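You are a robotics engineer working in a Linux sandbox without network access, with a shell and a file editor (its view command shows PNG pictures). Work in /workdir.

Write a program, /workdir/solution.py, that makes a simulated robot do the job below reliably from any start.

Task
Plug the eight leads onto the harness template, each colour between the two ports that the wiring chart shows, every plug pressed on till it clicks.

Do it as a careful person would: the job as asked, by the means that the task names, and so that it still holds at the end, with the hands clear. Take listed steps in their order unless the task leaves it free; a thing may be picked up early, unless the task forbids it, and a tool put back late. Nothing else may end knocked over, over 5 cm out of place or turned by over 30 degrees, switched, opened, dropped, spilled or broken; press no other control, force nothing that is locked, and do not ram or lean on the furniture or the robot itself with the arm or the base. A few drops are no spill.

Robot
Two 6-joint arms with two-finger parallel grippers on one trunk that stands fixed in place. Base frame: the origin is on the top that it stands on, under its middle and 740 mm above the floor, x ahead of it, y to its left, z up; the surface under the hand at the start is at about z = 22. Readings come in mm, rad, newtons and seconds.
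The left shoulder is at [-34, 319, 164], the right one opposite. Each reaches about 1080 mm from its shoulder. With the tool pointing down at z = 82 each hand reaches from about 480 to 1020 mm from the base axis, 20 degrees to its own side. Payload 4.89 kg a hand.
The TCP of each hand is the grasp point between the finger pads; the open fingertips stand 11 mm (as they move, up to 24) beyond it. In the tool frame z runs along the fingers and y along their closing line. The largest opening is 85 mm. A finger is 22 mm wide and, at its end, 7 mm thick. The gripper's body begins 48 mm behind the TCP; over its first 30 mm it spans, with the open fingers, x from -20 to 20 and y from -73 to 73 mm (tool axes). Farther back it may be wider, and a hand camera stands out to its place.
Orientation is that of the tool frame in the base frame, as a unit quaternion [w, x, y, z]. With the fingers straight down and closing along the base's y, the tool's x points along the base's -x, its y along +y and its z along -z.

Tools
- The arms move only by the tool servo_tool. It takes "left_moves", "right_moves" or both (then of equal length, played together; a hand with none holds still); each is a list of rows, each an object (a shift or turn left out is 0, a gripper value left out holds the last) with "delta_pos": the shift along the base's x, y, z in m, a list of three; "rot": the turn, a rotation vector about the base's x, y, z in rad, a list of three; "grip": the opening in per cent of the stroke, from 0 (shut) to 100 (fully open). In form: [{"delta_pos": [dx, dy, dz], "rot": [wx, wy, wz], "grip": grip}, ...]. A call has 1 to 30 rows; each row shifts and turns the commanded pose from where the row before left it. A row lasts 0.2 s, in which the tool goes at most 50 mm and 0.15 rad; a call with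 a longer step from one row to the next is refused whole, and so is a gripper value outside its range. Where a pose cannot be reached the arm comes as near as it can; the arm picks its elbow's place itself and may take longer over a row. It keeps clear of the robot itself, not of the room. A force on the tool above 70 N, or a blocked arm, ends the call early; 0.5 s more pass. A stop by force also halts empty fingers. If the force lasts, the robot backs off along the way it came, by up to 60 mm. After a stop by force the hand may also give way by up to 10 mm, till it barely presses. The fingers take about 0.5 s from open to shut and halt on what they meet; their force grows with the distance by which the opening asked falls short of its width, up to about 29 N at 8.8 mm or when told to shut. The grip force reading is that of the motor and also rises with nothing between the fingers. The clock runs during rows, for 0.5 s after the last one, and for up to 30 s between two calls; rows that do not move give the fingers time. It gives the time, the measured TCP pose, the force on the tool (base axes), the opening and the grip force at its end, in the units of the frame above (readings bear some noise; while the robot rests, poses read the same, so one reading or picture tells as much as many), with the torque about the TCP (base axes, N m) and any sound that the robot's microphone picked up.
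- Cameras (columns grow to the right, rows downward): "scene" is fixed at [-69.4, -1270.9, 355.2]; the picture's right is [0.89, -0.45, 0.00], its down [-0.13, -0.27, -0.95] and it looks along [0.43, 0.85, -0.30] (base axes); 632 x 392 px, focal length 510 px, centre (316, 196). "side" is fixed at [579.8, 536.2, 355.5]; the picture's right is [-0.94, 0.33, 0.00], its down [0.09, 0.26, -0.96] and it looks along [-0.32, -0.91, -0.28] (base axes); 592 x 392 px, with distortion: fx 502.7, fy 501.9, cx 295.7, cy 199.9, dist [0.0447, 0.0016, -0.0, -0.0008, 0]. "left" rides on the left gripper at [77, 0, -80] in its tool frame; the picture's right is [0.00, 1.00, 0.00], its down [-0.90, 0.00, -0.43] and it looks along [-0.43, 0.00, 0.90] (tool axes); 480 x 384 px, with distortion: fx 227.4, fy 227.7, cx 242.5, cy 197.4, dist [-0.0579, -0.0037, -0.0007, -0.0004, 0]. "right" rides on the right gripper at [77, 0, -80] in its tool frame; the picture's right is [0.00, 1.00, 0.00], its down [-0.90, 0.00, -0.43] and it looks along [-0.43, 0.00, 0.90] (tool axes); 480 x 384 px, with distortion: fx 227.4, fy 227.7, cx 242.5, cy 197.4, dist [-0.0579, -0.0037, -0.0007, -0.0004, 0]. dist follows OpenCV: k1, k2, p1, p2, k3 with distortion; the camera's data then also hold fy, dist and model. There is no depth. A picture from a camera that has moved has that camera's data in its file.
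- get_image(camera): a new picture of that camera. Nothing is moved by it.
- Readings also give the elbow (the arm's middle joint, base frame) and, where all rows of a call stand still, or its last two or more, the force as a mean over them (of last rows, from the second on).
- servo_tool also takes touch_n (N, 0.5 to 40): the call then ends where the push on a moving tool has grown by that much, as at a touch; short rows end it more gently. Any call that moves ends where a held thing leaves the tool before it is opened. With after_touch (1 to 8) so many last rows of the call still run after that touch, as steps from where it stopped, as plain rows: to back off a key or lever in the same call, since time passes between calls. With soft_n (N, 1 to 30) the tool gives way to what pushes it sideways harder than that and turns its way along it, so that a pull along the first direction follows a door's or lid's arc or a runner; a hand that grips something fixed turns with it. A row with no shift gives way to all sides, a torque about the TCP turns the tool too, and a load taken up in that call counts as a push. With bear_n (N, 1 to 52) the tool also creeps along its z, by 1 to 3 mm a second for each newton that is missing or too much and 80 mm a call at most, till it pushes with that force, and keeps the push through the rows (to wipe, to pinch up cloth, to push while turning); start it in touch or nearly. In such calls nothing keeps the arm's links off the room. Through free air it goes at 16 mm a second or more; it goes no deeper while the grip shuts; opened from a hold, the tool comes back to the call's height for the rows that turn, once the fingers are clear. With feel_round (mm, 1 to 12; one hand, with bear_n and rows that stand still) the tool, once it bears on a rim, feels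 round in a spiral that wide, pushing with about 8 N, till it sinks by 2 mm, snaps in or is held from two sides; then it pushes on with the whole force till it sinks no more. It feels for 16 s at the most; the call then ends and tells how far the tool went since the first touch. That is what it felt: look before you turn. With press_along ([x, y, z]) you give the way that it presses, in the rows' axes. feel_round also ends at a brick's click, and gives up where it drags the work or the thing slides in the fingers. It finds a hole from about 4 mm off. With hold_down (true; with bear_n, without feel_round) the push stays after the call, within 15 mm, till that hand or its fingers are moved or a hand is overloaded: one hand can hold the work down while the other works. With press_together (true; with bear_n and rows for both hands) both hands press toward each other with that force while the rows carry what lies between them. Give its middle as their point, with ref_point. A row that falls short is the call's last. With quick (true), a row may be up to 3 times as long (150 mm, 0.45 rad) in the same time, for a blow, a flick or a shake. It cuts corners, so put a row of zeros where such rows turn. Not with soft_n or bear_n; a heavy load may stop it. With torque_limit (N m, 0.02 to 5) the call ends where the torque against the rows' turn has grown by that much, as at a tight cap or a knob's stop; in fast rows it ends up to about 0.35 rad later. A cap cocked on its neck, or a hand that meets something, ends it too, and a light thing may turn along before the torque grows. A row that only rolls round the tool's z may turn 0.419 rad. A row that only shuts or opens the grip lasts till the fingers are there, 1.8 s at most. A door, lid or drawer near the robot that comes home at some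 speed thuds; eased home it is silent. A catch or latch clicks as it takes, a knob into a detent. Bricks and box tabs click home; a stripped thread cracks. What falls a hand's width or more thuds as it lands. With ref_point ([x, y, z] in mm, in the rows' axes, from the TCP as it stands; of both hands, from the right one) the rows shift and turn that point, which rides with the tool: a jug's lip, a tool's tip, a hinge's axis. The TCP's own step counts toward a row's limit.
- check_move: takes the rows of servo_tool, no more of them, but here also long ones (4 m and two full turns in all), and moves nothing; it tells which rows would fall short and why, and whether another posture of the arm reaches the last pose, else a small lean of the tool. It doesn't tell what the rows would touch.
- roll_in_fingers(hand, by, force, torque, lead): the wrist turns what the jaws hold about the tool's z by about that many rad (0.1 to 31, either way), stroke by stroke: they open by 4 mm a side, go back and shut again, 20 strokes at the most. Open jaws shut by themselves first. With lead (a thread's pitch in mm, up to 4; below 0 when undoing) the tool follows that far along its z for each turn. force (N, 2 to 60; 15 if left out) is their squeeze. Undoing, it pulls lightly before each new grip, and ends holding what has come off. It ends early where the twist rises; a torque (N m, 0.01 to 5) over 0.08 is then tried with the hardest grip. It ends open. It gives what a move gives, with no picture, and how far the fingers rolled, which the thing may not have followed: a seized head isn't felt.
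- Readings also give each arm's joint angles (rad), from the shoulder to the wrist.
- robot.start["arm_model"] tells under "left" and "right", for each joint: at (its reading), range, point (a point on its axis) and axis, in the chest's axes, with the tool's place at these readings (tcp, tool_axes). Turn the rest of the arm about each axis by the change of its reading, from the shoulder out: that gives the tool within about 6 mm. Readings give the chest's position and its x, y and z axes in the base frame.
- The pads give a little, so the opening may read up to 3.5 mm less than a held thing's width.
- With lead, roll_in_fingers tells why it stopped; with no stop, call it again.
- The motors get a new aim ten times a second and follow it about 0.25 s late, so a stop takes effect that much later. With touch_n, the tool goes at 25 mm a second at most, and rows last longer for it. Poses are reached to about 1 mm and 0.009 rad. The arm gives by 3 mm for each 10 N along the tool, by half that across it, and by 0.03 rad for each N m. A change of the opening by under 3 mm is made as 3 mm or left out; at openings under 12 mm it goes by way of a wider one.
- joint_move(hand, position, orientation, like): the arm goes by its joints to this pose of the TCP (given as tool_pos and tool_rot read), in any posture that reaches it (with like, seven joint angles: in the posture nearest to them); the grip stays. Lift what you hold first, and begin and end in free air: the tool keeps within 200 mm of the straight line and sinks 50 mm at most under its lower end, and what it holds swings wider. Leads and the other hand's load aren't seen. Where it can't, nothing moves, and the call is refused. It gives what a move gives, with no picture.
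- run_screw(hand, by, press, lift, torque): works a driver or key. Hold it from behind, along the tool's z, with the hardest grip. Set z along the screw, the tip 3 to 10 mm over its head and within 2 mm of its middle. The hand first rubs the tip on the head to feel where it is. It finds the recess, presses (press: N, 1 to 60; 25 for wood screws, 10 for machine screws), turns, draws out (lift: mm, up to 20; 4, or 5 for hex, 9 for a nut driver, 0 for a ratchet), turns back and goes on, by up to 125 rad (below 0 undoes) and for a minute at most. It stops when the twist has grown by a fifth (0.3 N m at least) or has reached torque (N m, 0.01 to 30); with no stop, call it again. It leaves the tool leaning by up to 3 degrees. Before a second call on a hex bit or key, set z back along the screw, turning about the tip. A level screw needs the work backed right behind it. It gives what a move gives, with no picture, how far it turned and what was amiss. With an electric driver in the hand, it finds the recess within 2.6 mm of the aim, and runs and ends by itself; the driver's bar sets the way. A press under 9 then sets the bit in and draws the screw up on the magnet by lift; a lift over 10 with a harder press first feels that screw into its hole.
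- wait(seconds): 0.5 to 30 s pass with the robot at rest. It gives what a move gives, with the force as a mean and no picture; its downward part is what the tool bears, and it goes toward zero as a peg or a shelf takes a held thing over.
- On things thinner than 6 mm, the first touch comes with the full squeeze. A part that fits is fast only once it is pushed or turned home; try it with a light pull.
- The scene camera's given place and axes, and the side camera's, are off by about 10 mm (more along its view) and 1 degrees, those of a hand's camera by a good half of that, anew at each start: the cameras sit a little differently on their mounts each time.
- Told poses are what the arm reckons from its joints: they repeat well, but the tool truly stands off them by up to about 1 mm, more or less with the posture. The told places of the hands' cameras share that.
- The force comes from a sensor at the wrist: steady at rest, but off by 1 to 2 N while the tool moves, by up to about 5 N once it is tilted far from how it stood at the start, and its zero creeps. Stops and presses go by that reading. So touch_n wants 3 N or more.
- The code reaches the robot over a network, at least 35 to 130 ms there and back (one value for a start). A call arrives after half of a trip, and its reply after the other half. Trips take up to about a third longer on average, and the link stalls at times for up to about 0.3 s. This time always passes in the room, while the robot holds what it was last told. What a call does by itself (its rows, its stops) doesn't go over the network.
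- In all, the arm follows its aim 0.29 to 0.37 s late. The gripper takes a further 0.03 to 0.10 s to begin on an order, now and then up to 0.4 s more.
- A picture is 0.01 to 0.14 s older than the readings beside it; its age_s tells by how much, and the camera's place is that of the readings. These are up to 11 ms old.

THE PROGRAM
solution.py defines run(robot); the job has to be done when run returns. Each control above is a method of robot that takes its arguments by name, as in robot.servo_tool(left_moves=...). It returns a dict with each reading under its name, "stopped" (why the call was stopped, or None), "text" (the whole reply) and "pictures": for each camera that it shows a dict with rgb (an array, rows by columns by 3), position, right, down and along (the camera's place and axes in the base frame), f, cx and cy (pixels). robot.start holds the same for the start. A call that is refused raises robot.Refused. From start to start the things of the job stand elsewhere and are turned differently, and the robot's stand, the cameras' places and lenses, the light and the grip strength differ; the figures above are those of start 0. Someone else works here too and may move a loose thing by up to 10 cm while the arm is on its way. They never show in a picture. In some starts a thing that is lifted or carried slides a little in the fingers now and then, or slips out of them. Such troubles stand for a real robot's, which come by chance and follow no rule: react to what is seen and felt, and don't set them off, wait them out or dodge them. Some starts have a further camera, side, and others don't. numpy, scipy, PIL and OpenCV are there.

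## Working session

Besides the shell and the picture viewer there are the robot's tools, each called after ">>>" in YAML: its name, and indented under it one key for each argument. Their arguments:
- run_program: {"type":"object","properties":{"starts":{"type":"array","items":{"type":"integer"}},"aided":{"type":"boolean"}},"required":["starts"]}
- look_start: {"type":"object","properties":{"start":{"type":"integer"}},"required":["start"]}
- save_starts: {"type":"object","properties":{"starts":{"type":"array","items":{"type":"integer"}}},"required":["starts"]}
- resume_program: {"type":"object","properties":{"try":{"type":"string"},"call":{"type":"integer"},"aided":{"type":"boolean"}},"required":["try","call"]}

Start 0 reads:
clock: 0.0
left_tool_pos: [383.0, -62.6, 292.2]
left_tool_rot: [0.0, 0.0, 1.0, 0.0]
left_contact_force: [0.0, 0.0, 0.0]
left_moment: [0.0, 0.0, 0.0]
left_opening: 85.1
left_grasp_force: 0.1
left_joint angles: [0.749, 0.18, 0.0, 1.513, 1.693, 1.571, 0.749]
left_elbow: [111.0, 363.0, 582.0]
right_tool_pos: [358.9, -501.7, 302.2]
right_tool_rot: [0.0, 0.0, 1.0, 0.0]
right_contact_force: [0.0, 0.0, 0.0]
right_moment: [0.0, 0.0, 0.0]
right_opening: 85.1
right_grasp_force: 0.0
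right_joint angles: [-0.714, -0.524, 0.0, 2.065, 1.541, 1.571, -0.714]
right_elbow: [-96.0, -274.9, 532.0]
chest position: [-0.1, 0.0, 164.0]
chest axes: [[1.0, 0.0, 0.0], [0.0, 1.0, 0.0], [0.0, 0.0, 1.0]]
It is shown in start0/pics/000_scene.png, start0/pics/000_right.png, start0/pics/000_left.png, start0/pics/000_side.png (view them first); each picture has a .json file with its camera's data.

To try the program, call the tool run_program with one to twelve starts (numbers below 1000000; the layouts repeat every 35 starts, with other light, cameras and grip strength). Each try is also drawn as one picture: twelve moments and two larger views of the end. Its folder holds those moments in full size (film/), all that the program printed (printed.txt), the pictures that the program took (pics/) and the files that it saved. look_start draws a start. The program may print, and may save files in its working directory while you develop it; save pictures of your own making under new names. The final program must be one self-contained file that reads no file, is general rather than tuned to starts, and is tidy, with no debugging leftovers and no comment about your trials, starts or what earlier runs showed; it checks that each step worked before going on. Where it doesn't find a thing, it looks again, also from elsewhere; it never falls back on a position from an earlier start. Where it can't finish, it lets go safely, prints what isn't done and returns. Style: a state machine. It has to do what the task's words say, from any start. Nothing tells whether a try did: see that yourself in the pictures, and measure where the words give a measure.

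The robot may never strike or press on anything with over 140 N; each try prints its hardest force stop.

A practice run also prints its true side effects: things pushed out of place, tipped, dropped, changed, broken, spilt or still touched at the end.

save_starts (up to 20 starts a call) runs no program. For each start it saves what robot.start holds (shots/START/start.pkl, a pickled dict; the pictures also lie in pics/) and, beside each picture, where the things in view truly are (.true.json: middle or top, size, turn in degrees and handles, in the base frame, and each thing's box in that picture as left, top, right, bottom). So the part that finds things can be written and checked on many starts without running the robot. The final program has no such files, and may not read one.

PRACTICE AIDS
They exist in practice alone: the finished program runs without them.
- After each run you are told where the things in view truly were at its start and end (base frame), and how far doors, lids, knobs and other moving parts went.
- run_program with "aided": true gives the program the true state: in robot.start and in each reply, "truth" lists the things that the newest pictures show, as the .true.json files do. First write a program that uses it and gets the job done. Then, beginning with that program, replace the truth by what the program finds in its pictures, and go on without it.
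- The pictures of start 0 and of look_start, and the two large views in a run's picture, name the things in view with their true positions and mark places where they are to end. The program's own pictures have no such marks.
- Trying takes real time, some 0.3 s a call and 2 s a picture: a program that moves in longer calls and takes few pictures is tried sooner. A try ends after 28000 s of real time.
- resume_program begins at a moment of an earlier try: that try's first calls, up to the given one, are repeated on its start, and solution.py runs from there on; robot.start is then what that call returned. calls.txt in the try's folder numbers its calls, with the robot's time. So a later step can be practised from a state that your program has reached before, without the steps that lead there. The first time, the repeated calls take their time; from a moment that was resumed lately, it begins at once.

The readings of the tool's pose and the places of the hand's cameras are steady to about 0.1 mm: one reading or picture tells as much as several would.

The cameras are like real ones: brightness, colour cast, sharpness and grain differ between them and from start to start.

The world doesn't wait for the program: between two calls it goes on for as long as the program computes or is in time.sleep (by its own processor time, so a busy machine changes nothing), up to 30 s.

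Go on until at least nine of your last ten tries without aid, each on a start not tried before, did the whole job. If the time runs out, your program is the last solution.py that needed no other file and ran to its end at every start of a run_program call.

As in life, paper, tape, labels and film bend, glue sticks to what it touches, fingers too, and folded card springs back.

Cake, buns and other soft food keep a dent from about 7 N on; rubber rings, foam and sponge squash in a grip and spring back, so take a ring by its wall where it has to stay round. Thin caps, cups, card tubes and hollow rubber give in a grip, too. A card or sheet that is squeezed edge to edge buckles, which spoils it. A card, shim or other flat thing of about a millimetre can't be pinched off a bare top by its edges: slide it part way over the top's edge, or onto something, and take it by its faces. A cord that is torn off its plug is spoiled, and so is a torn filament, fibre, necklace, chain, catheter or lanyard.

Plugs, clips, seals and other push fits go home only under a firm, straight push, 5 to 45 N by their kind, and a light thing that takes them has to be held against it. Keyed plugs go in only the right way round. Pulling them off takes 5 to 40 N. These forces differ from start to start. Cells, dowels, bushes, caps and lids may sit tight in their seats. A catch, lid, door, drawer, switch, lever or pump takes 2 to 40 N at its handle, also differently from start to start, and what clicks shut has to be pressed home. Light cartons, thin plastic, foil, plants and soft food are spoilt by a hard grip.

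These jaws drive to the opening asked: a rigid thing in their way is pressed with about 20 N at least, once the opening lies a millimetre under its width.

```bash
cd /workdir; ls -laR . | head -50; cat start0/pics/*.json; nproc; free -g; python3 -c "import cv2, scipy, numpy; print(cv2.__version__, scipy.__version__, numpy.__version__)"; python3 --version
```

```text
.:
total 16
drwxr-xr-x  4 agent agent 4096 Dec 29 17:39 .
drwxr-xr-x 22 root  root  4096 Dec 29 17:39 ..
drwxr-xr-x  2 agent agent 4096 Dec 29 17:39 pics
drwxr-xr-x  3 agent agent 4096 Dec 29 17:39 start0

./pics:
total 8
drwxr-xr-x 2 agent agent 4096 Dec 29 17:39 .
drwxr-xr-x 4 agent agent 4096 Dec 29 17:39 ..

./start0:
total 12
drwxr-xr-x 3 agent agent 4096 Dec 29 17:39 .
drwxr-xr-x 4 agent agent 4096 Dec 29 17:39 ..
drwxr-xr-x 2 agent agent 4096 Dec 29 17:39 pics

./start0/pics:
total 1304
drwxr-xr-x 2 agent agent   4096 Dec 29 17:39 .
drwxr-xr-x 3 agent agent   4096 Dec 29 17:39 ..
-rw-r--r-- 1 agent agent    270 Jan  1  1970 000_left.json
-rw-r--r-- 1 agent agent 277985 Jan  1  1970 000_left.png
-rw-r--r-- 1 agent agent    275 Jan  1  1970 000_right.json
-rw-r--r-- 1 agent agent 249029 Jan  1  1970 000_right.png
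-rw-r--r-- 1 agent agent    197 Jan  1  1970 000_scene.json
-rw-r--r-- 1 agent agent 386796 Jan  1  1970 000_scene.png
-rw-r--r-- 1 agent agent    270 Jan  1  1970 000_side.json
-rw-r--r-- 1 agent agent 391670 Jan  1  1970 000_side.png
{"position": [306.0, -62.3, 372.2], "right": [0.0001, 1.0, 0.001], "down": [0.903, -0.0005, 0.4297], "along": [0.4297, 0.0008, -0.903], "f": 227.4, "cx": 242.5, "cy": 197.4, "fy": 227.7, "dist": [-0.0579, -0.0037, -0.0007, -0.0004, 0], "model": "radial", "age_s": 0.034}{"position": [281.7, -500.2, 382.3], "right": [0.0016, 1.0, 0.0005], "down": [0.9029, -0.0017, 0.4299], "along": [0.4299, -0.0003, -0.9029], "f": 227.4, "cx": 242.5, "cy": 197.4, "fy": 227.7, "dist": [-0.0579, -0.0037, -0.0007, -0.0004, 0], "model": "radial", "age_s": 0.028}{"position": [-69.4, -1270.9, 355.2], "right": [0.8918, -0.4525, 0.0], "down": [-0.1349, -0.2659, -0.9545], "along": [0.4319, 0.8512, -0.2982], "f": 509.6, "cx": 316.0, "cy": 196.0, "age_s": 0.022}{"position": [579.8, 536.2, 355.5], "right": [-0.9425, 0.3341, 0.0], "down": [0.093, 0.2623, -0.9605], "along": [-0.3209, -0.9053, -0.2783], "f": 502.7, "cx": 295.7, "cy": 199.9, "fy": 501.9, "dist": [0.0447, 0.0016, -0.0, -0.0008, 0], "model": "radial", "age_s": 0.042}2
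               total        used        free      shared  buff/cache   available
Mem:               3           0           3           0           0           3
Swap:              0           0           0
4.12.0 1.16.1 2.3.5
Python 3.13.15
```

View /workdir/start0/pics/000_scene.png

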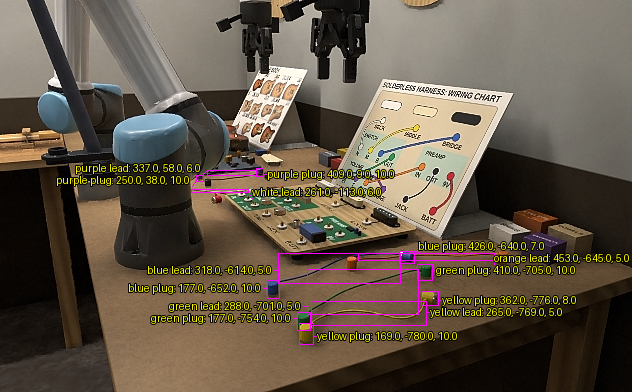

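View /workdir/start0/pics/000_right.png

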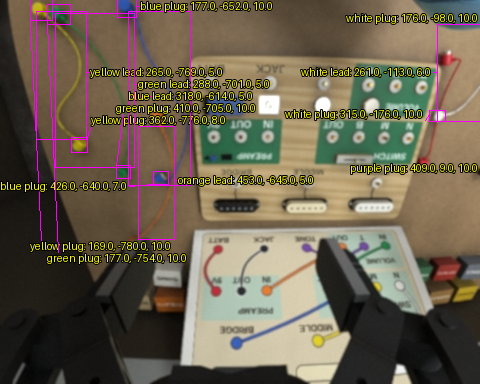

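View /workdir/start0/pics/000_left.png

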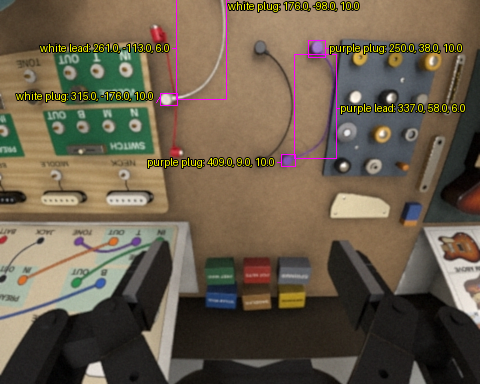

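View /workdir/start0/pics/000_side.png

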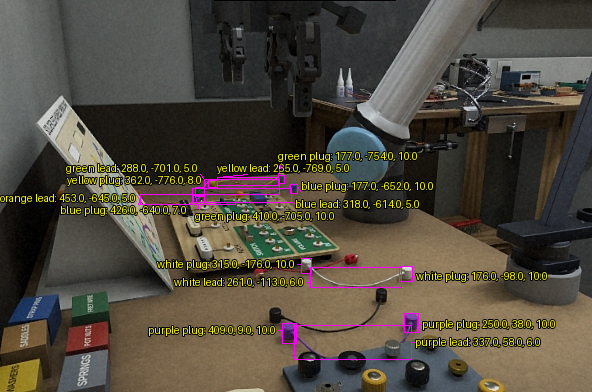

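>>> save_starts:
  starts: [0,1,2,3,4,5,6,7,8,9,10,11,12,13,14,15,16,17,18,19]

```text
shots/0: start.pkl, pics/000_scene.true.json, pics/000_right.true.json, pics/000_left.true.json, pics/000_side.true.json
shots/1: start.pkl, pics/000_scene.true.json, pics/000_right.true.json, pics/000_left.true.json, pics/000_side.true.json
shots/2: start.pkl, pics/000_scene.true.json, pics/000_right.true.json, pics/000_left.true.json, pics/000_side.true.json
shots/3: start.pkl, pics/000_scene.true.json, pics/000_right.true.json, pics/000_left.true.json, pics/000_side.true.json
shots/4: start.pkl, pics/000_scene.true.json, pics/000_right.true.json, pics/000_left.true.json, pics/000_side.true.json
shots/5: start.pkl, pics/000_scene.true.json, pics/000_right.true.json, pics/000_left.true.json, pics/000_side.true.json
shots/6: start.pkl, pics/000_scene.true.json, pics/000_right.true.json, pics/000_left.true.json, pics/000_side.true.json
shots/7: start.pkl, pics/000_scene.true.json, pics/000_right.true.json, pics/000_left.true.json, pics/000_side.true.json
shots/8: start.pkl, pics/000_scene.true.json, pics/000_right.true.json, pics/000_left.true.json, pics/000_side.true.json
shots/9: start.pkl, pics/000_scene.true.json, pics/000_right.true.json, pics/000_left.true.json, pics/000_side.true.json
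shots/10: start.pkl, pics/000_scene.true.json, pics/000_right.true.json, pics/000_left.true.json, pics/000_side.true.json
shots/11: start.pkl, pics/000_scene.true.json, pics/000_right.true.json, pics/000_left.true.json, pics/000_side.true.json
shots/12: start.pkl, pics/000_scene.true.json, pics/000_right.true.json, pics/000_left.true.json, pics/000_side.true.json
shots/13: start.pkl, pics/000_scene.true.json, pics/000_right.true.json, pics/000_left.true.json, pics/000_side.true.json
shots/14: start.pkl, pics/000_scene.true.json, pics/000_right.true.json, pics/000_left.true.json, pics/000_side.true.json
shots/15: start.pkl, pics/000_scene.true.json, pics/000_right.true.json, pics/000_left.true.json, pics/000_side.true.json
shots/16: start.pkl, pics/000_scene.true.json, pics/000_right.true.json, pics/000_left.true.json, pics/000_side.true.json
shots/17: start.pkl, pics/000_scene.true.json, pics/000_right.true.json, pics/000_left.true.json, pics/000_side.true.json
shots/18: start.pkl, pics/000_scene.true.json, pics/000_right.true.json, pics/000_left.true.json, pics/000_side.true.json
shots/19: start.pkl, pics/000_scene.true.json, pics/000_right.true.json, pics/000_left.true.json, pics/000_side.true.json
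```

>>> look_start:
  start: 1

```text
clock: 0.0
left_tool_pos: [465.5, -93.9, 271.3]
left_tool_rot: [0.0, 0.0, 1.0, -0.001]
left_contact_force: [0.0, 0.0, 0.0]
left_moment: [0.0, 0.0, 0.0]
left_opening: 85.1
left_grasp_force: 0.0
left_joint angles: [0.696, 0.365, 0.0, 1.328, 1.693, 1.569, 0.696]
left_elbow: [171.9, 317.0, 561.0]
right_tool_pos: [350.2, -897.0, 341.8]
right_tool_rot: [0.0, 0.0, 1.0, 0.0]
right_contact_force: [0.0, 0.0, 0.0]
right_moment: [0.0, 0.0, 0.0]
right_opening: 85.1
right_grasp_force: 0.0
right_joint angles: [-1.267, 0.117, 0.0, 1.459, 1.578, 1.571, -1.267]
right_elbow: [82.1, -465.1, 585.9]
chest position: [-0.3, -0.1, 163.8]
chest axes: [[1.0, 0.0, 0.0], [0.0, 1.0, 0.0], [0.0, 0.0, 1.0]]
pictures: runs/002_start1/pics/000_scene.png, runs/002_start1/pics/000_right.png, runs/002_start1/pics/000_left.png, runs/002_start1/pics/000_side.png
```

```bash
cd /workdir; ls shots/0 shots/0/pics; for c in scene right left side; do echo $c; cat shots/0/pics/000_$c.true.json; echo; done; python3 -c "
import pickle
s=pickle.load(open('shots/0/start.pkl','rb'))
for k,v in s.items():
    if k=='pictures':
        for c,p in v.items(): print(c,{a:(b if a!='rgb' else b.shape) for a,b in p.items()})
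    else: print(k,repr(v))
"
```

```text
shots/0:
pics
start.pkl

shots/0/pics:
000_left.json
000_left.png
000_left.true.json
000_right.json
000_right.png
000_right.true.json
000_scene.json
000_scene.png
000_scene.true.json
000_side.json
000_side.png
000_side.true.json
scene
{"time_s": 0.0, "things": [{"name": "white lead", "centre": [261.0, -113.0, 6.0], "corners": [[314.0, -167.0, 13.0], [311.0, -150.0, 11.0], [184.0, -96.0, 13.0], [184.0, -96.0, 13.0]], "top_z": 13.0, "box": [191, 189, 248, 192]}, {"name": "white plug", "centre": [176.0, -98.0, 10.0], "size": [22.0, 16.0, 20.0], "yaw": 16.0, "tilt": 0, "foot_top_z": [0.0, 20.0]}, {"name": "white plug", "centre": [315.0, -176.0, 10.0], "size": [22.0, 16.0, 20.0], "yaw": 96.0, "tilt": 0, "foot_top_z": [0.0, 20.0]}, {"name": "yellow lead", "centre": [265.0, -769.0, 5.0], "corners": [[333.0, -797.0, 8.0], [353.0, -779.0, 8.0], [203.0, -751.0, 6.0], [175.0, -773.0, 13.0]], "top_z": 13.0, "box": [311, 301, 426, 325]}, {"name": "yellow plug", "centre": [169.0, -780.0, 10.0], "size": [22.0, 16.0, 20.0], "yaw": 44.0, "tilt": 0, "foot_top_z": [0.0, 20.0], "box": [299, 323, 313, 344]}, {"name": "yellow plug", "centre": [362.0, -776.0, 8.0], "size": [22.0, 16.0, 20.0], "yaw": -143.0, "tilt": 90, "foot_top_z": [0.0, 16.0], "box": [421, 291, 438, 305]}, {"name": "blue lead", "centre": [318.0, -614.0, 5.0], "corners": [[184.0, -646.0, 13.0], [442.0, -632.0, 3.0], [442.0, -632.0, 3.0], [184.0, -646.0, 13.0]], "top_z": 13.0, "box": [278, 253, 400, 283]}, {"name": "blue plug", "centre": [177.0, -652.0, 10.0], "size": [22.0, 16.0, 20.0], "yaw": 41.0, "tilt": 0, "foot_top_z": [0.0, 20.0], "box": [267, 280, 279, 298]}, {"name": "blue plug", "centre": [426.0, -640.0, 7.0], "size": [22.0, 16.0, 20.0], "yaw": 32.0, "tilt": 91, "foot_top_z":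 [-4.0, 18.0], "box": [399, 251, 414, 263]}, {"name": "green lead", "centre": [288.0, -701.0, 5.0], "corners": [[184.0, -747.0, 13.0], [402.0, -701.0, 13.0], [402.0, -701.0, 13.0], [184.0, -747.0, 13.0]], "top_z": 13.0, "box": [307, 269, 418, 314]}, {"name": "green plug", "centre": [177.0, -754.0, 10.0], "size": [22.0, 16.0, 20.0], "yaw": 48.0, "tilt": 0, "foot_top_z": [0.0, 20.0], "box": [297, 312, 310, 330]}, {"name": "green plug", "centre": [410.0, -705.0, 10.0], "size": [22.0, 16.0, 20.0], "yaw": 156.0, "tilt": 0, "foot_top_z": [0.0, 20.0], "box": [417, 264, 432, 280]}, {"name": "purple lead", "centre": [337.0, 58.0, 6.0], "corners": [[406.0, 18.0, 13.0], [392.0, 50.0, 6.0], [274.0, 64.0, 8.0], [255.0, 45.0, 13.0]], "top_z": 13.0, "box": [207, 170, 256, 175]}, {"name": "purple plug", "centre": [250.0, 38.0, 10.0], "size": [22.0, 16.0, 20.0], "yaw": 53.0, "tilt": 0, "foot_top_z": [0.0, 20.0], "box": [196, 175, 203, 181]}, {"name": "purple plug", "centre": [409.0, 9.0, 10.0], "size": [22.0, 16.0, 20.0], "yaw": 107.0, "tilt": 0, "foot_top_z": [0.0, 20.0], "box": [256, 168, 263, 176]}, {"name": "orange lead", "centre": [453.0, -645.0, 5.0], "corners": [[556.0, -710.0, 13.0], [556.0, -710.0, 13.0], [334.0, -626.0, 13.0], [334.0, -626.0, 13.0]], "top_z": 13.0, "box": [358, 253, 494, 260]}]}
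right
{"time_s": 0.0, "things": [{"name": "white lead", "centre": [261.0, -113.0, 6.0], "corners": [[314.0, -167.0, 13.0], [311.0, -150.0, 11.0], [184.0, -96.0, 13.0], [184.0, -96.0, 13.0]], "top_z": 13.0, "box": [437, 24, 512, 121]}, {"name": "white plug", "centre": [176.0, -98.0, 10.0], "size": [22.0, 16.0, 20.0], "yaw": 16.0, "tilt": 0, "foot_top_z": [0.0, 20.0], "box": [487, 23, 499, 38]}, {"name": "white plug", "centre": [315.0, -176.0, 10.0], "size": [22.0, 16.0, 20.0], "yaw": 96.0, "tilt": 0, "foot_top_z": [0.0, 20.0], "box": [429, 110, 445, 121]}, {"name": "yellow lead", "centre": [265.0, -769.0, 5.0], "corners": [[333.0, -797.0, 8.0], [353.0, -779.0, 8.0], [203.0, -751.0, 6.0], [175.0, -773.0, 13.0]], "top_z": 13.0, "box": [36, 11, 86, 139]}, {"name": "yellow plug", "centre": [169.0, -780.0, 10.0], "size": [22.0, 16.0, 20.0], "yaw": 44.0, "tilt": 0, "foot_top_z": [0.0, 20.0], "box": [30, -1, 52, 20]}, {"name": "yellow plug", "centre": [362.0, -776.0, 8.0], "size": [22.0, 16.0, 20.0], "yaw": -143.0, "tilt": 90, "foot_top_z": [0.0, 16.0], "box": [71, 137, 87, 152]}, {"name": "blue lead", "centre": [318.0, -614.0, 5.0], "corners": [[184.0, -646.0, 13.0], [442.0, -632.0, 3.0], [442.0, -632.0, 3.0], [184.0, -646.0, 13.0]], "top_z": 13.0, "box": [128, 11, 190, 185]}, {"name": "blue plug", "centre": [177.0, -652.0, 10.0], "size": [22.0, 16.0, 20.0], "yaw": 41.0, "tilt": 0, "foot_top_z": [0.0, 20.0], "box": [117, -3, 136, 17]}, {"name": "blue plug", "centre": [426.0, -640.0, 7.0], "size": [22.0, 16.0, 20.0], "yaw": 32.0, "tilt": 91, "foot_top_z": [-4.0, 18.0], "box": [153, 171, 168, 184]}, {"name": "green lead", "centre": [288.0, -701.0, 5.0], "corners": [[184.0, -747.0, 13.0], [402.0, -701.0, 13.0], [402.0, -701.0, 13.0], [184.0, -747.0, 13.0]], "top_z": 13.0, "box": [55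, 13, 134, 167]}, {"name": "green plug", "centre": [177.0, -754.0, 10.0], "size": [22.0, 16.0, 20.0], "yaw": 48.0, "tilt": 0, "foot_top_z": [0.0, 20.0], "box": [47, 4, 70, 24]}, {"name": "green plug", "centre": [410.0, -705.0, 10.0], "size": [22.0, 16.0, 20.0], "yaw": 156.0, "tilt": 0, "foot_top_z": [0.0, 20.0], "box": [116, 165, 130, 178]}, {"name": "purple lead", "centre": [337.0, 58.0, 6.0], "corners": [[406.0, 18.0, 13.0], [392.0, 50.0, 6.0], [274.0, 64.0, 8.0], [255.0, 45.0, 13.0]], "top_z": 13.0}, {"name": "purple plug", "centre": [250.0, 38.0, 10.0], "size": [22.0, 16.0, 20.0], "yaw": 53.0, "tilt": 0, "foot_top_z": [0.0, 20.0]}, {"name": "purple plug", "centre": [409.0, 9.0, 10.0], "size": [22.0, 16.0, 20.0], "yaw": 107.0, "tilt": 0, "foot_top_z": [0.0, 20.0], "box": [494, 165, 510, 177]}, {"name": "orange lead", "centre": [453.0, -645.0, 5.0], "corners": [[556.0, -710.0, 13.0], [556.0, -710.0, 13.0], [334.0, -626.0, 13.0], [334.0, -626.0, 13.0]], "top_z": 13.0, "box": [138, 126, 174, 239]}]}
left
{"time_s": 0.0, "things": [{"name": "white lead", "centre": [261.0, -113.0, 6.0], "corners": [[314.0, -167.0, 13.0], [311.0, -150.0, 11.0], [184.0, -96.0, 13.0], [184.0, -96.0, 13.0]], "top_z": 13.0, "box": [176, -6, 226, 99]}, {"name": "white plug", "centre": [176.0, -98.0, 10.0], "size": [22.0, 16.0, 20.0], "yaw": 16.0, "tilt": 0, "foot_top_z": [0.0, 20.0], "box": [210, -27, 224, -5]}, {"name": "white plug", "centre": [315.0, -176.0, 10.0], "size": [22.0, 16.0, 20.0], "yaw": 96.0, "tilt": 0, "foot_top_z": [0.0, 20.0], "box": [160, 93, 177, 105]}, {"name": "yellow lead", "centre": [265.0, -769.0, 5.0], "corners": [[333.0, -797.0, 8.0], [353.0, -779.0, 8.0], [203.0, -751.0, 6.0], [175.0, -773.0, 13.0]], "top_z": 13.0}, {"name": "yellow plug", "centre": [169.0, -780.0, 10.0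], "size": [22.0, 16.0, 20.0], "yaw": 44.0, "tilt": 0, "foot_top_z": [0.0, 20.0]}, {"name": "yellow plug", "centre": [362.0, -776.0, 8.0], "size": [22.0, 16.0, 20.0], "yaw": -143.0, "tilt": 90, "foot_top_z": [0.0, 16.0]}, {"name": "blue lead", "centre": [318.0, -614.0, 5.0], "corners": [[184.0, -646.0, 13.0], [442.0, -632.0, 3.0], [442.0, -632.0, 3.0], [184.0, -646.0, 13.0]], "top_z": 13.0}, {"name": "blue plug", "centre": [177.0, -652.0, 10.0], "size": [22.0, 16.0, 20.0], "yaw": 41.0, "tilt": 0, "foot_top_z": [0.0, 20.0]}, {"name": "blue plug", "centre": [426.0, -640.0, 7.0], "size": [22.0, 16.0, 20.0], "yaw": 32.0, "tilt": 91, "foot_top_z": [-4.0, 18.0]}, {"name": "green lead", "centre": [288.0, -701.0, 5.0], "corners": [[184.0, -747.0, 13.0], [402.0, -701.0, 13.0], [402.0, -701.0, 13.0], [184.0, -747.0, 13.0]], "top_z": 13.0}, {"name": "green plug", "centre": [177.0, -754.0, 10.0], "size": [22.0, 16.0, 20.0], "yaw": 48.0, "tilt": 0, "foot_top_z": [0.0, 20.0]}, {"name": "green plug", "centre": [410.0, -705.0, 10.0], "size": [22.0, 16.0, 20.0], "yaw": 156.0, "tilt": 0, "foot_top_z": [0.0, 20.0]}, {"name": "purple lead", "centre": [337.0, 58.0, 6.0], "corners": [[406.0, 18.0, 13.0], [392.0, 50.0, 6.0], [274.0, 64.0, 8.0], [255.0, 45.0, 13.0]], "top_z": 13.0, "box": [294, 54, 336, 158]}, {"name": "purple plug", "centre": [250.0, 38.0, 10.0], "size": [22.0, 16.0, 20.0], "yaw": 53.0, "tilt": 0, "foot_top_z": [0.0, 20.0], "box": [308, 40, 325, 57]}, {"name": "purple plug", "centre": [409.0, 9.0, 10.0], "size": [22.0, 16.0, 20.0], "yaw": 107.0, "tilt": 0, "foot_top_z": [0.0, 20.0], "box": [281, 154, 295, 166]}, {"name": "orange lead", "centre": [453.0, -645.0, 5.0], "corners": [[556.0, -710.0, 13.0], [556.0, -710.0, 13.0], [334.0, -626.0, 13.0], [334.0, -626.0, 13.0]], "top_z":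 13.0}]}
side
{"time_s": 0.0, "things": [{"name": "white lead", "centre": [261.0, -113.0, 6.0], "corners": [[314.0, -167.0, 13.0], [311.0, -150.0, 11.0], [184.0, -96.0, 13.0], [184.0, -96.0, 13.0]], "top_z": 13.0, "box": [310, 267, 401, 287]}, {"name": "white plug", "centre": [176.0, -98.0, 10.0], "size": [22.0, 16.0, 20.0], "yaw": 16.0, "tilt": 0, "foot_top_z": [0.0, 20.0], "box": [399, 266, 412, 281]}, {"name": "white plug", "centre": [315.0, -176.0, 10.0], "size": [22.0, 16.0, 20.0], "yaw": 96.0, "tilt": 0, "foot_top_z": [0.0, 20.0], "box": [301, 258, 311, 273]}, {"name": "yellow lead", "centre": [265.0, -769.0, 5.0], "corners": [[333.0, -797.0, 8.0], [353.0, -779.0, 8.0], [203.0, -751.0, 6.0], [175.0, -773.0, 13.0]], "top_z": 13.0, "box": [217, 177, 278, 185]}, {"name": "yellow plug", "centre": [169.0, -780.0, 10.0], "size": [22.0, 16.0, 20.0], "yaw": 44.0, "tilt": 0, "foot_top_z": [0.0, 20.0]}, {"name": "yellow plug", "centre": [362.0, -776.0, 8.0], "size": [22.0, 16.0, 20.0], "yaw": -143.0, "tilt": 90, "foot_top_z": [0.0, 16.0], "box": [208, 180, 217, 187]}, {"name": "blue lead", "centre": [318.0, -614.0, 5.0], "corners": [[184.0, -646.0, 13.0], [442.0, -632.0, 3.0], [442.0, -632.0, 3.0], [184.0, -646.0, 13.0]], "top_z": 13.0, "box": [192, 188, 291, 202]}, {"name": "blue plug", "centre": [177.0, -652.0, 10.0], "size": [22.0, 16.0, 20.0], "yaw": 41.0, "tilt": 0, "foot_top_z": [0.0, 20.0], "box": [290, 184, 297, 193]}, {"name": "blue plug", "centre": [426.0, -640.0, 7.0], "size": [22.0, 16.0, 20.0], "yaw": 32.0, "tilt": 91, "foot_top_z": [-4.0, 18.0], "box": [193, 195, 204, 202]}, {"name": "green lead", "centre": [288.0, -701.0, 5.0], "corners": [[184.0, -747.0, 13.0], [402.0, -701.0, 13.0], [402.0, -701.0, 13.0], [184.0, -747.0, 13.0]], "top_z": 13.0, "box": [204, 179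, 279, 194]}, {"name": "green plug", "centre": [177.0, -754.0, 10.0], "size": [22.0, 16.0, 20.0], "yaw": 48.0, "tilt": 0, "foot_top_z": [0.0, 20.0], "box": [278, 175, 284, 183]}, {"name": "green plug", "centre": [410.0, -705.0, 10.0], "size": [22.0, 16.0, 20.0], "yaw": 156.0, "tilt": 0, "foot_top_z": [0.0, 20.0], "box": [195, 187, 204, 196]}, {"name": "purple lead", "centre": [337.0, 58.0, 6.0], "corners": [[406.0, 18.0, 13.0], [392.0, 50.0, 6.0], [274.0, 64.0, 8.0], [255.0, 45.0, 13.0]], "top_z": 13.0, "box": [294, 325, 411, 359]}, {"name": "purple plug", "centre": [250.0, 38.0, 10.0], "size": [22.0, 16.0, 20.0], "yaw": 53.0, "tilt": 0, "foot_top_z": [0.0, 20.0], "box": [404, 313, 418, 332]}, {"name": "purple plug", "centre": [409.0, 9.0, 10.0], "size": [22.0, 16.0, 20.0], "yaw": 107.0, "tilt": 0, "foot_top_z": [0.0, 20.0], "box": [282, 323, 296, 343]}, {"name": "orange lead", "centre": [453.0, -645.0, 5.0], "corners": [[556.0, -710.0, 13.0], [556.0, -710.0, 13.0], [334.0, -626.0, 13.0], [334.0, -626.0, 13.0]], "top_z": 13.0, "box": [140, 194, 235, 204]}]}
stopped None
text 'clock: 0.0\nleft_tool_pos: [383.0, -62.6, 292.2]\nleft_tool_rot: [0.0, 0.0, 1.0, 0.0]\nleft_contact_force: [0.0, 0.0, 0.0]\nleft_moment: [0.0, 0.0, 0.0]\nleft_opening: 85.1\nleft_grasp_force: 0.1\nleft_joint angles: [0.749, 0.18, 0.0, 1.513, 1.693, 1.571, 0.749]\nleft_elbow: [111.0, 363.0, 582.0]\nright_tool_pos: [358.9, -501.7, 302.2]\nright_tool_rot: [0.0, 0.0, 1.0, 0.0]\nright_contact_force: [0.0, 0.0, 0.0]\nright_moment: [0.0, 0.0, 0.0]\nright_opening: 85.1\nright_grasp_force: 0.0\nright_joint angles: [-0.714, -0.524, 0.0, 2.065, 1.541, 1.571, -0.714]\nright_elbow: [-96.0, -274.9, 532.0]\nchest position: [-0.1, 0.0, 164.0]\nchest axes: [[1.0, 0.0, 0.0], [0.0, 1.0, 0.0], [0.0, 0.0, 1.0]]'
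clock 0.0
left_tool_pos [383.0, -62.6, 292.2]
left_tool_rot [0.0, 0.0, 1.0, 0.0]
left_contact_force [0.0, 0.0, 0.0]
left_moment [0.0, 0.0, 0.0]
left_opening 85.1
left_grasp_force 0.1
left_joint angles [0.749, 0.18, 0.0, 1.513, 1.693, 1.571, 0.749]
left_elbow [111.0, 363.0, 582.0]
right_tool_pos [358.9, -501.7, 302.2]
right_tool_rot [0.0, 0.0, 1.0, 0.0]
right_contact_force [0.0, 0.0, 0.0]
right_moment [0.0, 0.0, 0.0]
right_opening 85.1
right_grasp_force 0.0
right_joint angles [-0.714, -0.524, 0.0, 2.065, 1.541, 1.571, -0.714]
right_elbow [-96.0, -274.9, 532.0]
chest position [-0.1, 0.0, 164.0]
chest axes [[1.0, 0.0, 0.0], [0.0, 1.0, 0.0], [0.0, 0.0, 1.0]]
scene {'position': array([  -69.4, -1270.9,   355.2]), 'right': array([ 0.8918, -0.4525,  0.    ]), 'down': array([-0.1349, -0.2659, -0.9545]), 'along': array([ 0.4319,  0.8512, -0.2982]), 'f': 509.6, 'cx': 316.0, 'cy': 196.0, 'age_s': 0.022, 'rgb': (392, 632, 3)}
right {'position': array([ 281.7, -500.2,  382.3]), 'right': array([1.6e-03, 1.0e+00, 5.0e-04]), 'down': array([ 0.9029, -0.0017,  0.4299]), 'along': array([ 4.299e-01, -3.000e-04, -9.029e-01]), 'f': 227.4, 'cx': 242.5, 'cy': 197.4, 'fy': 227.7, 'dist': array([-0.0579, -0.0037, -0.0007, -0.0004,  0.    ]), 'model': 'radial', 'age_s': 0.028, 'rgb': (384, 480, 3)}
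left {'position': array([306. , -62.3, 372.2]), 'right': array([1.e-04, 1.e+00, 1.e-03]), 'down': array([ 9.030e-01, -5.000e-04,  4.297e-01]), 'along': array([ 4.297e-01,  8.000e-04, -9.030e-01]), 'f': 227.4, 'cx': 242.5, 'cy': 197.4, 'fy': 227.7, 'dist': array([-0.0579, -0.0037, -0.0007, -0.0004,  0.    ]), 'model': 'radial', 'age_s': 0.034, 'rgb': (384, 480, 3)}
side {'position': array([579.8, 536.2, 355.5]), 'right': array([-0.9425,  0.3341,  0.    ]), 'down': array([ 0.093 ,  0.2623, -0.9605]), 'along': array([-0.3209, -0.9053, -0.2783]), 'f': 502.7, 'cx': 295.7, 'cy': 199.9, 'fy': 501.9, 'dist': array([ 0.0447,  0.0016, -0.    , -0.0008,  0.    ]), 'model': 'radial', 'age_s': 0.042, 'rgb': (392, 592, 3)}
arm_model {'left': {'at': [0.74822, 0.17994, 0.0, 1.51285, 1.69279, 1.57097, 0.74857], 'range': [[-2.96706, 2.96706], [-1.65806, 1.95477], [0.0, 0.0], [0.03491, 2.86234], [-1.15192, 4.76475], [-2.96706, 2.96706], [-3.05433, 3.05433]], 'point': [[60.0, 420.0, 0.0], [-33.9, 318.9, 0.0], [-33.9, 318.9, 0.0], [111.0, 363.1, 418.2], [396.2, 98.4, 370.4], [309.7, 5.3, 370.4], [383.0, -62.7, 270.4]], 'axis': [[0.0, 0.0, -1.0], [0.6804, 0.7329, 0.0], [0.0, 0.0, 0.0], [0.6804, 0.7329, 0.0], [-0.6804, -0.7329, 0.0], [0.7329, -0.6804, 0.0], [-0.0001, -0.0001, 1.0]], 'slides': [False, False, False, False, False, False, False], 'tcp': [383.1, -62.7, 128.4], 'tool_axes': [[-1.0, -0.0003, -0.0001], [-0.0003, 1.0, 0.0001], [0.0001, 0.0001, -1.0]]}, 'right': {'at': [-0.71419, -0.5243, 0.0, 2.06403, 1.5406, 1.57062, -0.71349], 'range': [[-2.96706, 2.96706], [-1.65806, 1.95477], [0.0, 0.0], [0.03491, 2.86234], [-1.15192, 4.76475], [-2.96706, 2.96706], [-3.05433, 3.05433]], 'point': [[60.0, -420.0, 0.0], [150.4, -315.7, 0.0], [150.4, -315.7, 0.0], [-96.2, -275.4, 368.0], [199.9, -532.0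, 380.1], [283.1, -436.0, 380.1], [358.7, -501.6, 280.2]], 'axis': [[0.0, 0.0, 1.0], [0.655, 0.7556, 0.0], [0.0, 0.0, 0.0], [0.655, 0.7556, 0.0], [-0.655, -0.7556, 0.0], [-0.7556, 0.655, -0.0008], [0.0007, -0.0004, -1.0]], 'slides': [False, False, False, False, False, False, False], 'tcp': [358.8, -501.6, 138.1], 'tool_axes': [[-1.0, 0.0007, -0.0007], [0.0007, 1.0, -0.0004], [0.0007, -0.0004, -1.0]]}}
```

View /workdir/runs/002_start1/pics/000_scene.png

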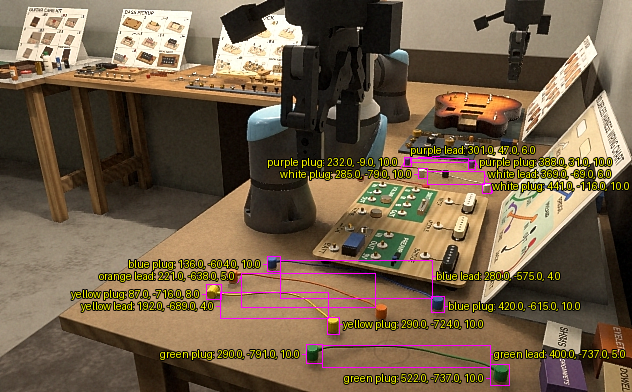

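```bash
cd /workdir; mkdir -p dev; cat > dev/mont.py <<'E'
import pickle,cv2,numpy as np,sys
def load(s): return pickle.load(open(f'/workdir/shots/{s}/start.pkl','rb'))
if __name__=='__main__':
    cam=sys.argv[1]; ss=[int(a) for a in sys.argv[3:]]
    ims=[]
    for s in ss:
        p=load(s)['pictures']
        im=np.zeros((392,632,3),np.uint8)
        if cam in p:
            r=p[cam]['rgb'][:,:,::-1]; im[:min(392,r.shape[0]),:min(632,r.shape[1])]=r[:392,:632]
        cv2.putText(im,str(s),(5,20),0,0.7,(0,255,255),2)
        ims.append(im)
    while len(ims)%3: ims.append(np.zeros_like(ims[0]))
    cv2.imwrite(sys.argv[2],np.vstack([np.hstack(ims[i:i+3]) for i in range(0,len(ims),3)]))
E
python3 dev/mont.py scene dev/m1.png 0 1 2 3 4 5 6 7 8; python3 dev/mont.py right dev/m2.png 0 1 2 3 4 5 6 7 8
python3 -c "
import sys; sys.path.insert(0,'dev')
from mont import *
for s in range(20):
    d=load(s); print(s,d['left_tool_pos'],d['right_tool_pos'],d['chest position'],{c:(p['rgb'].shape[:2],p['f']) for c,p in d['pictures'].items()}, d['arm_model']['left']['point'][0], d['arm_model']['right']['point'][0])
"
```

```text
0 [383.0, -62.6, 292.2] [358.9, -501.7, 302.2] [-0.1, 0.0, 164.0] {'scene': ((392, 632), 509.6), 'right': ((384, 480), 227.4), 'left': ((384, 480), 227.4), 'side': ((392, 592), 502.7)} [60.0, 420.0, 0.0] [60.0, -420.0, 0.0]
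1 [465.5, -93.9, 271.3] [350.2, -897.0, 341.8] [-0.3, -0.1, 163.8] {'scene': ((392, 632), 531.5), 'right': ((384, 480), 227.4), 'left': ((384, 480), 227.4), 'side': ((392, 592), 444.2)} [60.0, 420.0, 0.0] [60.0, -420.0, 0.0]
2 [474.7, -10.7, 272.4] [349.5, -902.1, 286.5] [0.0, 0.1, 163.9] {'scene': ((392, 632), 538.5), 'right': ((384, 480), 227.4), 'left': ((384, 480), 227.4), 'side': ((392, 592), 489.2)} [60.0, 420.0, 0.0] [60.0, -420.0, 0.0]
3 [466.1, -91.8, 325.3] [349.5, -900.2, 285.8] [-0.1, -0.0, 164.1] {'scene': ((392, 632), 538.5), 'right': ((384, 480), 227.4), 'left': ((384, 480), 227.4), 'side': ((392, 592), 498.7)} [60.0, 420.0, 0.0] [60.0, -420.0, 0.0]
4 [475.0, -5.2, 271.5] [413.7, -471.4, 288.2] [-0.0, 0.0, 163.8] {'scene': ((392, 632), 465.2), 'right': ((384, 480), 227.4), 'left': ((384, 480), 227.4), 'side': ((392, 592), 487.0)} [60.0, 420.0, 0.0] [60.0, -420.0, 0.0]
5 [383.3, -61.2, 353.2] [341.1, -522.6, 354.6] [0.1, 0.1, 163.9] {'scene': ((392, 632), 503.1), 'right': ((384, 480), 227.4), 'left': ((384, 480), 227.4), 'side': ((392, 592), 524.5)} [60.0, 420.0, 0.0] [60.0, -420.0, 0.0]
6 [474.2, -21.9, 283.0] [350.3, -889.8, 331.9] [-0.1, 0.1, 164.0] {'scene': ((392, 632), 513.9), 'right': ((384, 480), 227.4), 'left': ((384, 480), 227.4), 'side': ((392, 592), 520.9)} [60.0, 420.0, 0.0] [60.0, -420.0, 0.0]
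7 [472.4, -50.9, 270.5] [399.9, -527.4, 285.8] [-0.1, -0.1, 164.2] {'scene': ((392, 632), 495.4), 'right': ((384, 480), 227.4), 'left': ((384, 480), 227.4), 'side': ((392, 592), 405.1)} [60.0, 420.0, 0.0] [60.0, -420.0, 0.0]
8 [474.8, -3.9, 284.8] [349.6, -896.3, 286.3] [-0.1, -0.0, 164.0] {'scene': ((392, 632), 538.0), 'right': ((384, 480), 227.4), 'left': ((384, 480), 227.4), 'side': ((392, 592), 471.8)} [60.0, 420.0, 0.0] [60.0, -420.0, 0.0]
9 [561.0, -7.8, 332.9] [405.4, -465.7, 262.8] [0.0, 0.1, 164.1] {'scene': ((392, 632), 505.7), 'right': ((384, 480), 227.4), 'left': ((384, 480), 227.4), 'side': ((392, 592), 509.3)} [60.0, 420.0, 0.0] [60.0, -420.0, 0.0]
10 [474.6, -1.0, 269.8] [350.7, -893.2, 298.5] [0.1, -0.1, 164.0] {'scene': ((392, 632), 538.5), 'right': ((384, 480), 227.4), 'left': ((384, 480), 227.4), 'side': ((392, 592), 438.6)} [60.0, 420.0, 0.0] [60.0, -420.0, 0.0]
11 [471.3, -56.8, 284.8] [350.0, -896.2, 304.5] [0.3, 0.0, 163.9] {'scene': ((392, 632), 534.4), 'right': ((384, 480), 227.4), 'left': ((384, 480), 227.4), 'side': ((392, 592), 486.2)} [60.0, 420.0, 0.0] [60.0, -420.0, 0.0]
12 [474.9, -20.3, 283.7] [428.9, -471.0, 260.3] [-0.0, 0.0, 164.0] {'scene': ((392, 632), 528.1), 'right': ((384, 480), 227.4), 'left': ((384, 480), 227.4), 'side': ((392, 592), 478.4)} [60.0, 420.0, 0.0] [60.0, -420.0, 0.0]
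13 [472.4, -47.0, 271.1] [350.9, -887.2, 332.0] [-0.0, 0.2, 163.9] {'scene': ((392, 632), 538.5), 'right': ((384, 480), 227.4), 'left': ((384, 480), 227.4), 'side': ((392, 592), 442.5)} [60.0, 420.0, 0.0] [60.0, -420.0, 0.0]
14 [474.7, -3.6, 293.0] [351.0, -891.1, 281.0] [-0.2, 0.1, 164.1] {'scene': ((392, 632), 498.1), 'right': ((384, 480), 227.4), 'left': ((384, 480), 227.4), 'side': ((392, 592), 444.5)} [60.0, 420.0, 0.0] [60.0, -420.0, 0.0]
15 [560.3, -38.3, 329.0] [423.2, -492.0, 255.7] [-0.1, 0.1, 163.8] {'scene': ((392, 632), 485.0), 'right': ((384, 480), 227.4), 'left': ((384, 480), 227.4), 'side': ((392, 592), 464.0)} [60.0, 420.0, 0.0] [60.0, -420.0, 0.0]
16 [558.7, -49.4, 309.0] [349.9, -898.6, 319.7] [0.3, -0.0, 163.9] {'scene': ((392, 632), 538.5), 'right': ((384, 480), 227.4), 'left': ((384, 480), 227.4), 'side': ((392, 592), 444.3)} [60.0, 420.0, 0.0] [60.0, -420.0, 0.0]
17 [553.6, -91.5, 264.6] [357.5, -532.4, 314.1] [0.1, 0.1, 164.1] {'scene': ((392, 632), 525.3), 'right': ((384, 480), 227.4), 'left': ((384, 480), 227.4), 'side': ((392, 592), 441.3)} [60.0, 420.0, 0.0] [60.0, -420.0, 0.0]
18 [473.2, -39.5, 268.0] [350.9, -889.4, 322.7] [-0.1, 0.1, 164.0] {'scene': ((392, 632), 538.5), 'right': ((384, 480), 227.4), 'left': ((384, 480), 227.4), 'side': ((392, 592), 524.5)} [60.0, 420.0, 0.0] [60.0, -420.0, 0.0]
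19 [560.9, -14.4, 317.7] [359.9, -493.0, 358.0] [0.1, -0.1, 164.0] {'scene': ((392, 632), 524.6), 'right': ((384, 480), 227.4), 'left': ((384, 480), 227.4), 'side': ((392, 592), 479.3)} [60.0, 420.0, 0.0] [60.0, -420.0, 0.0]
```

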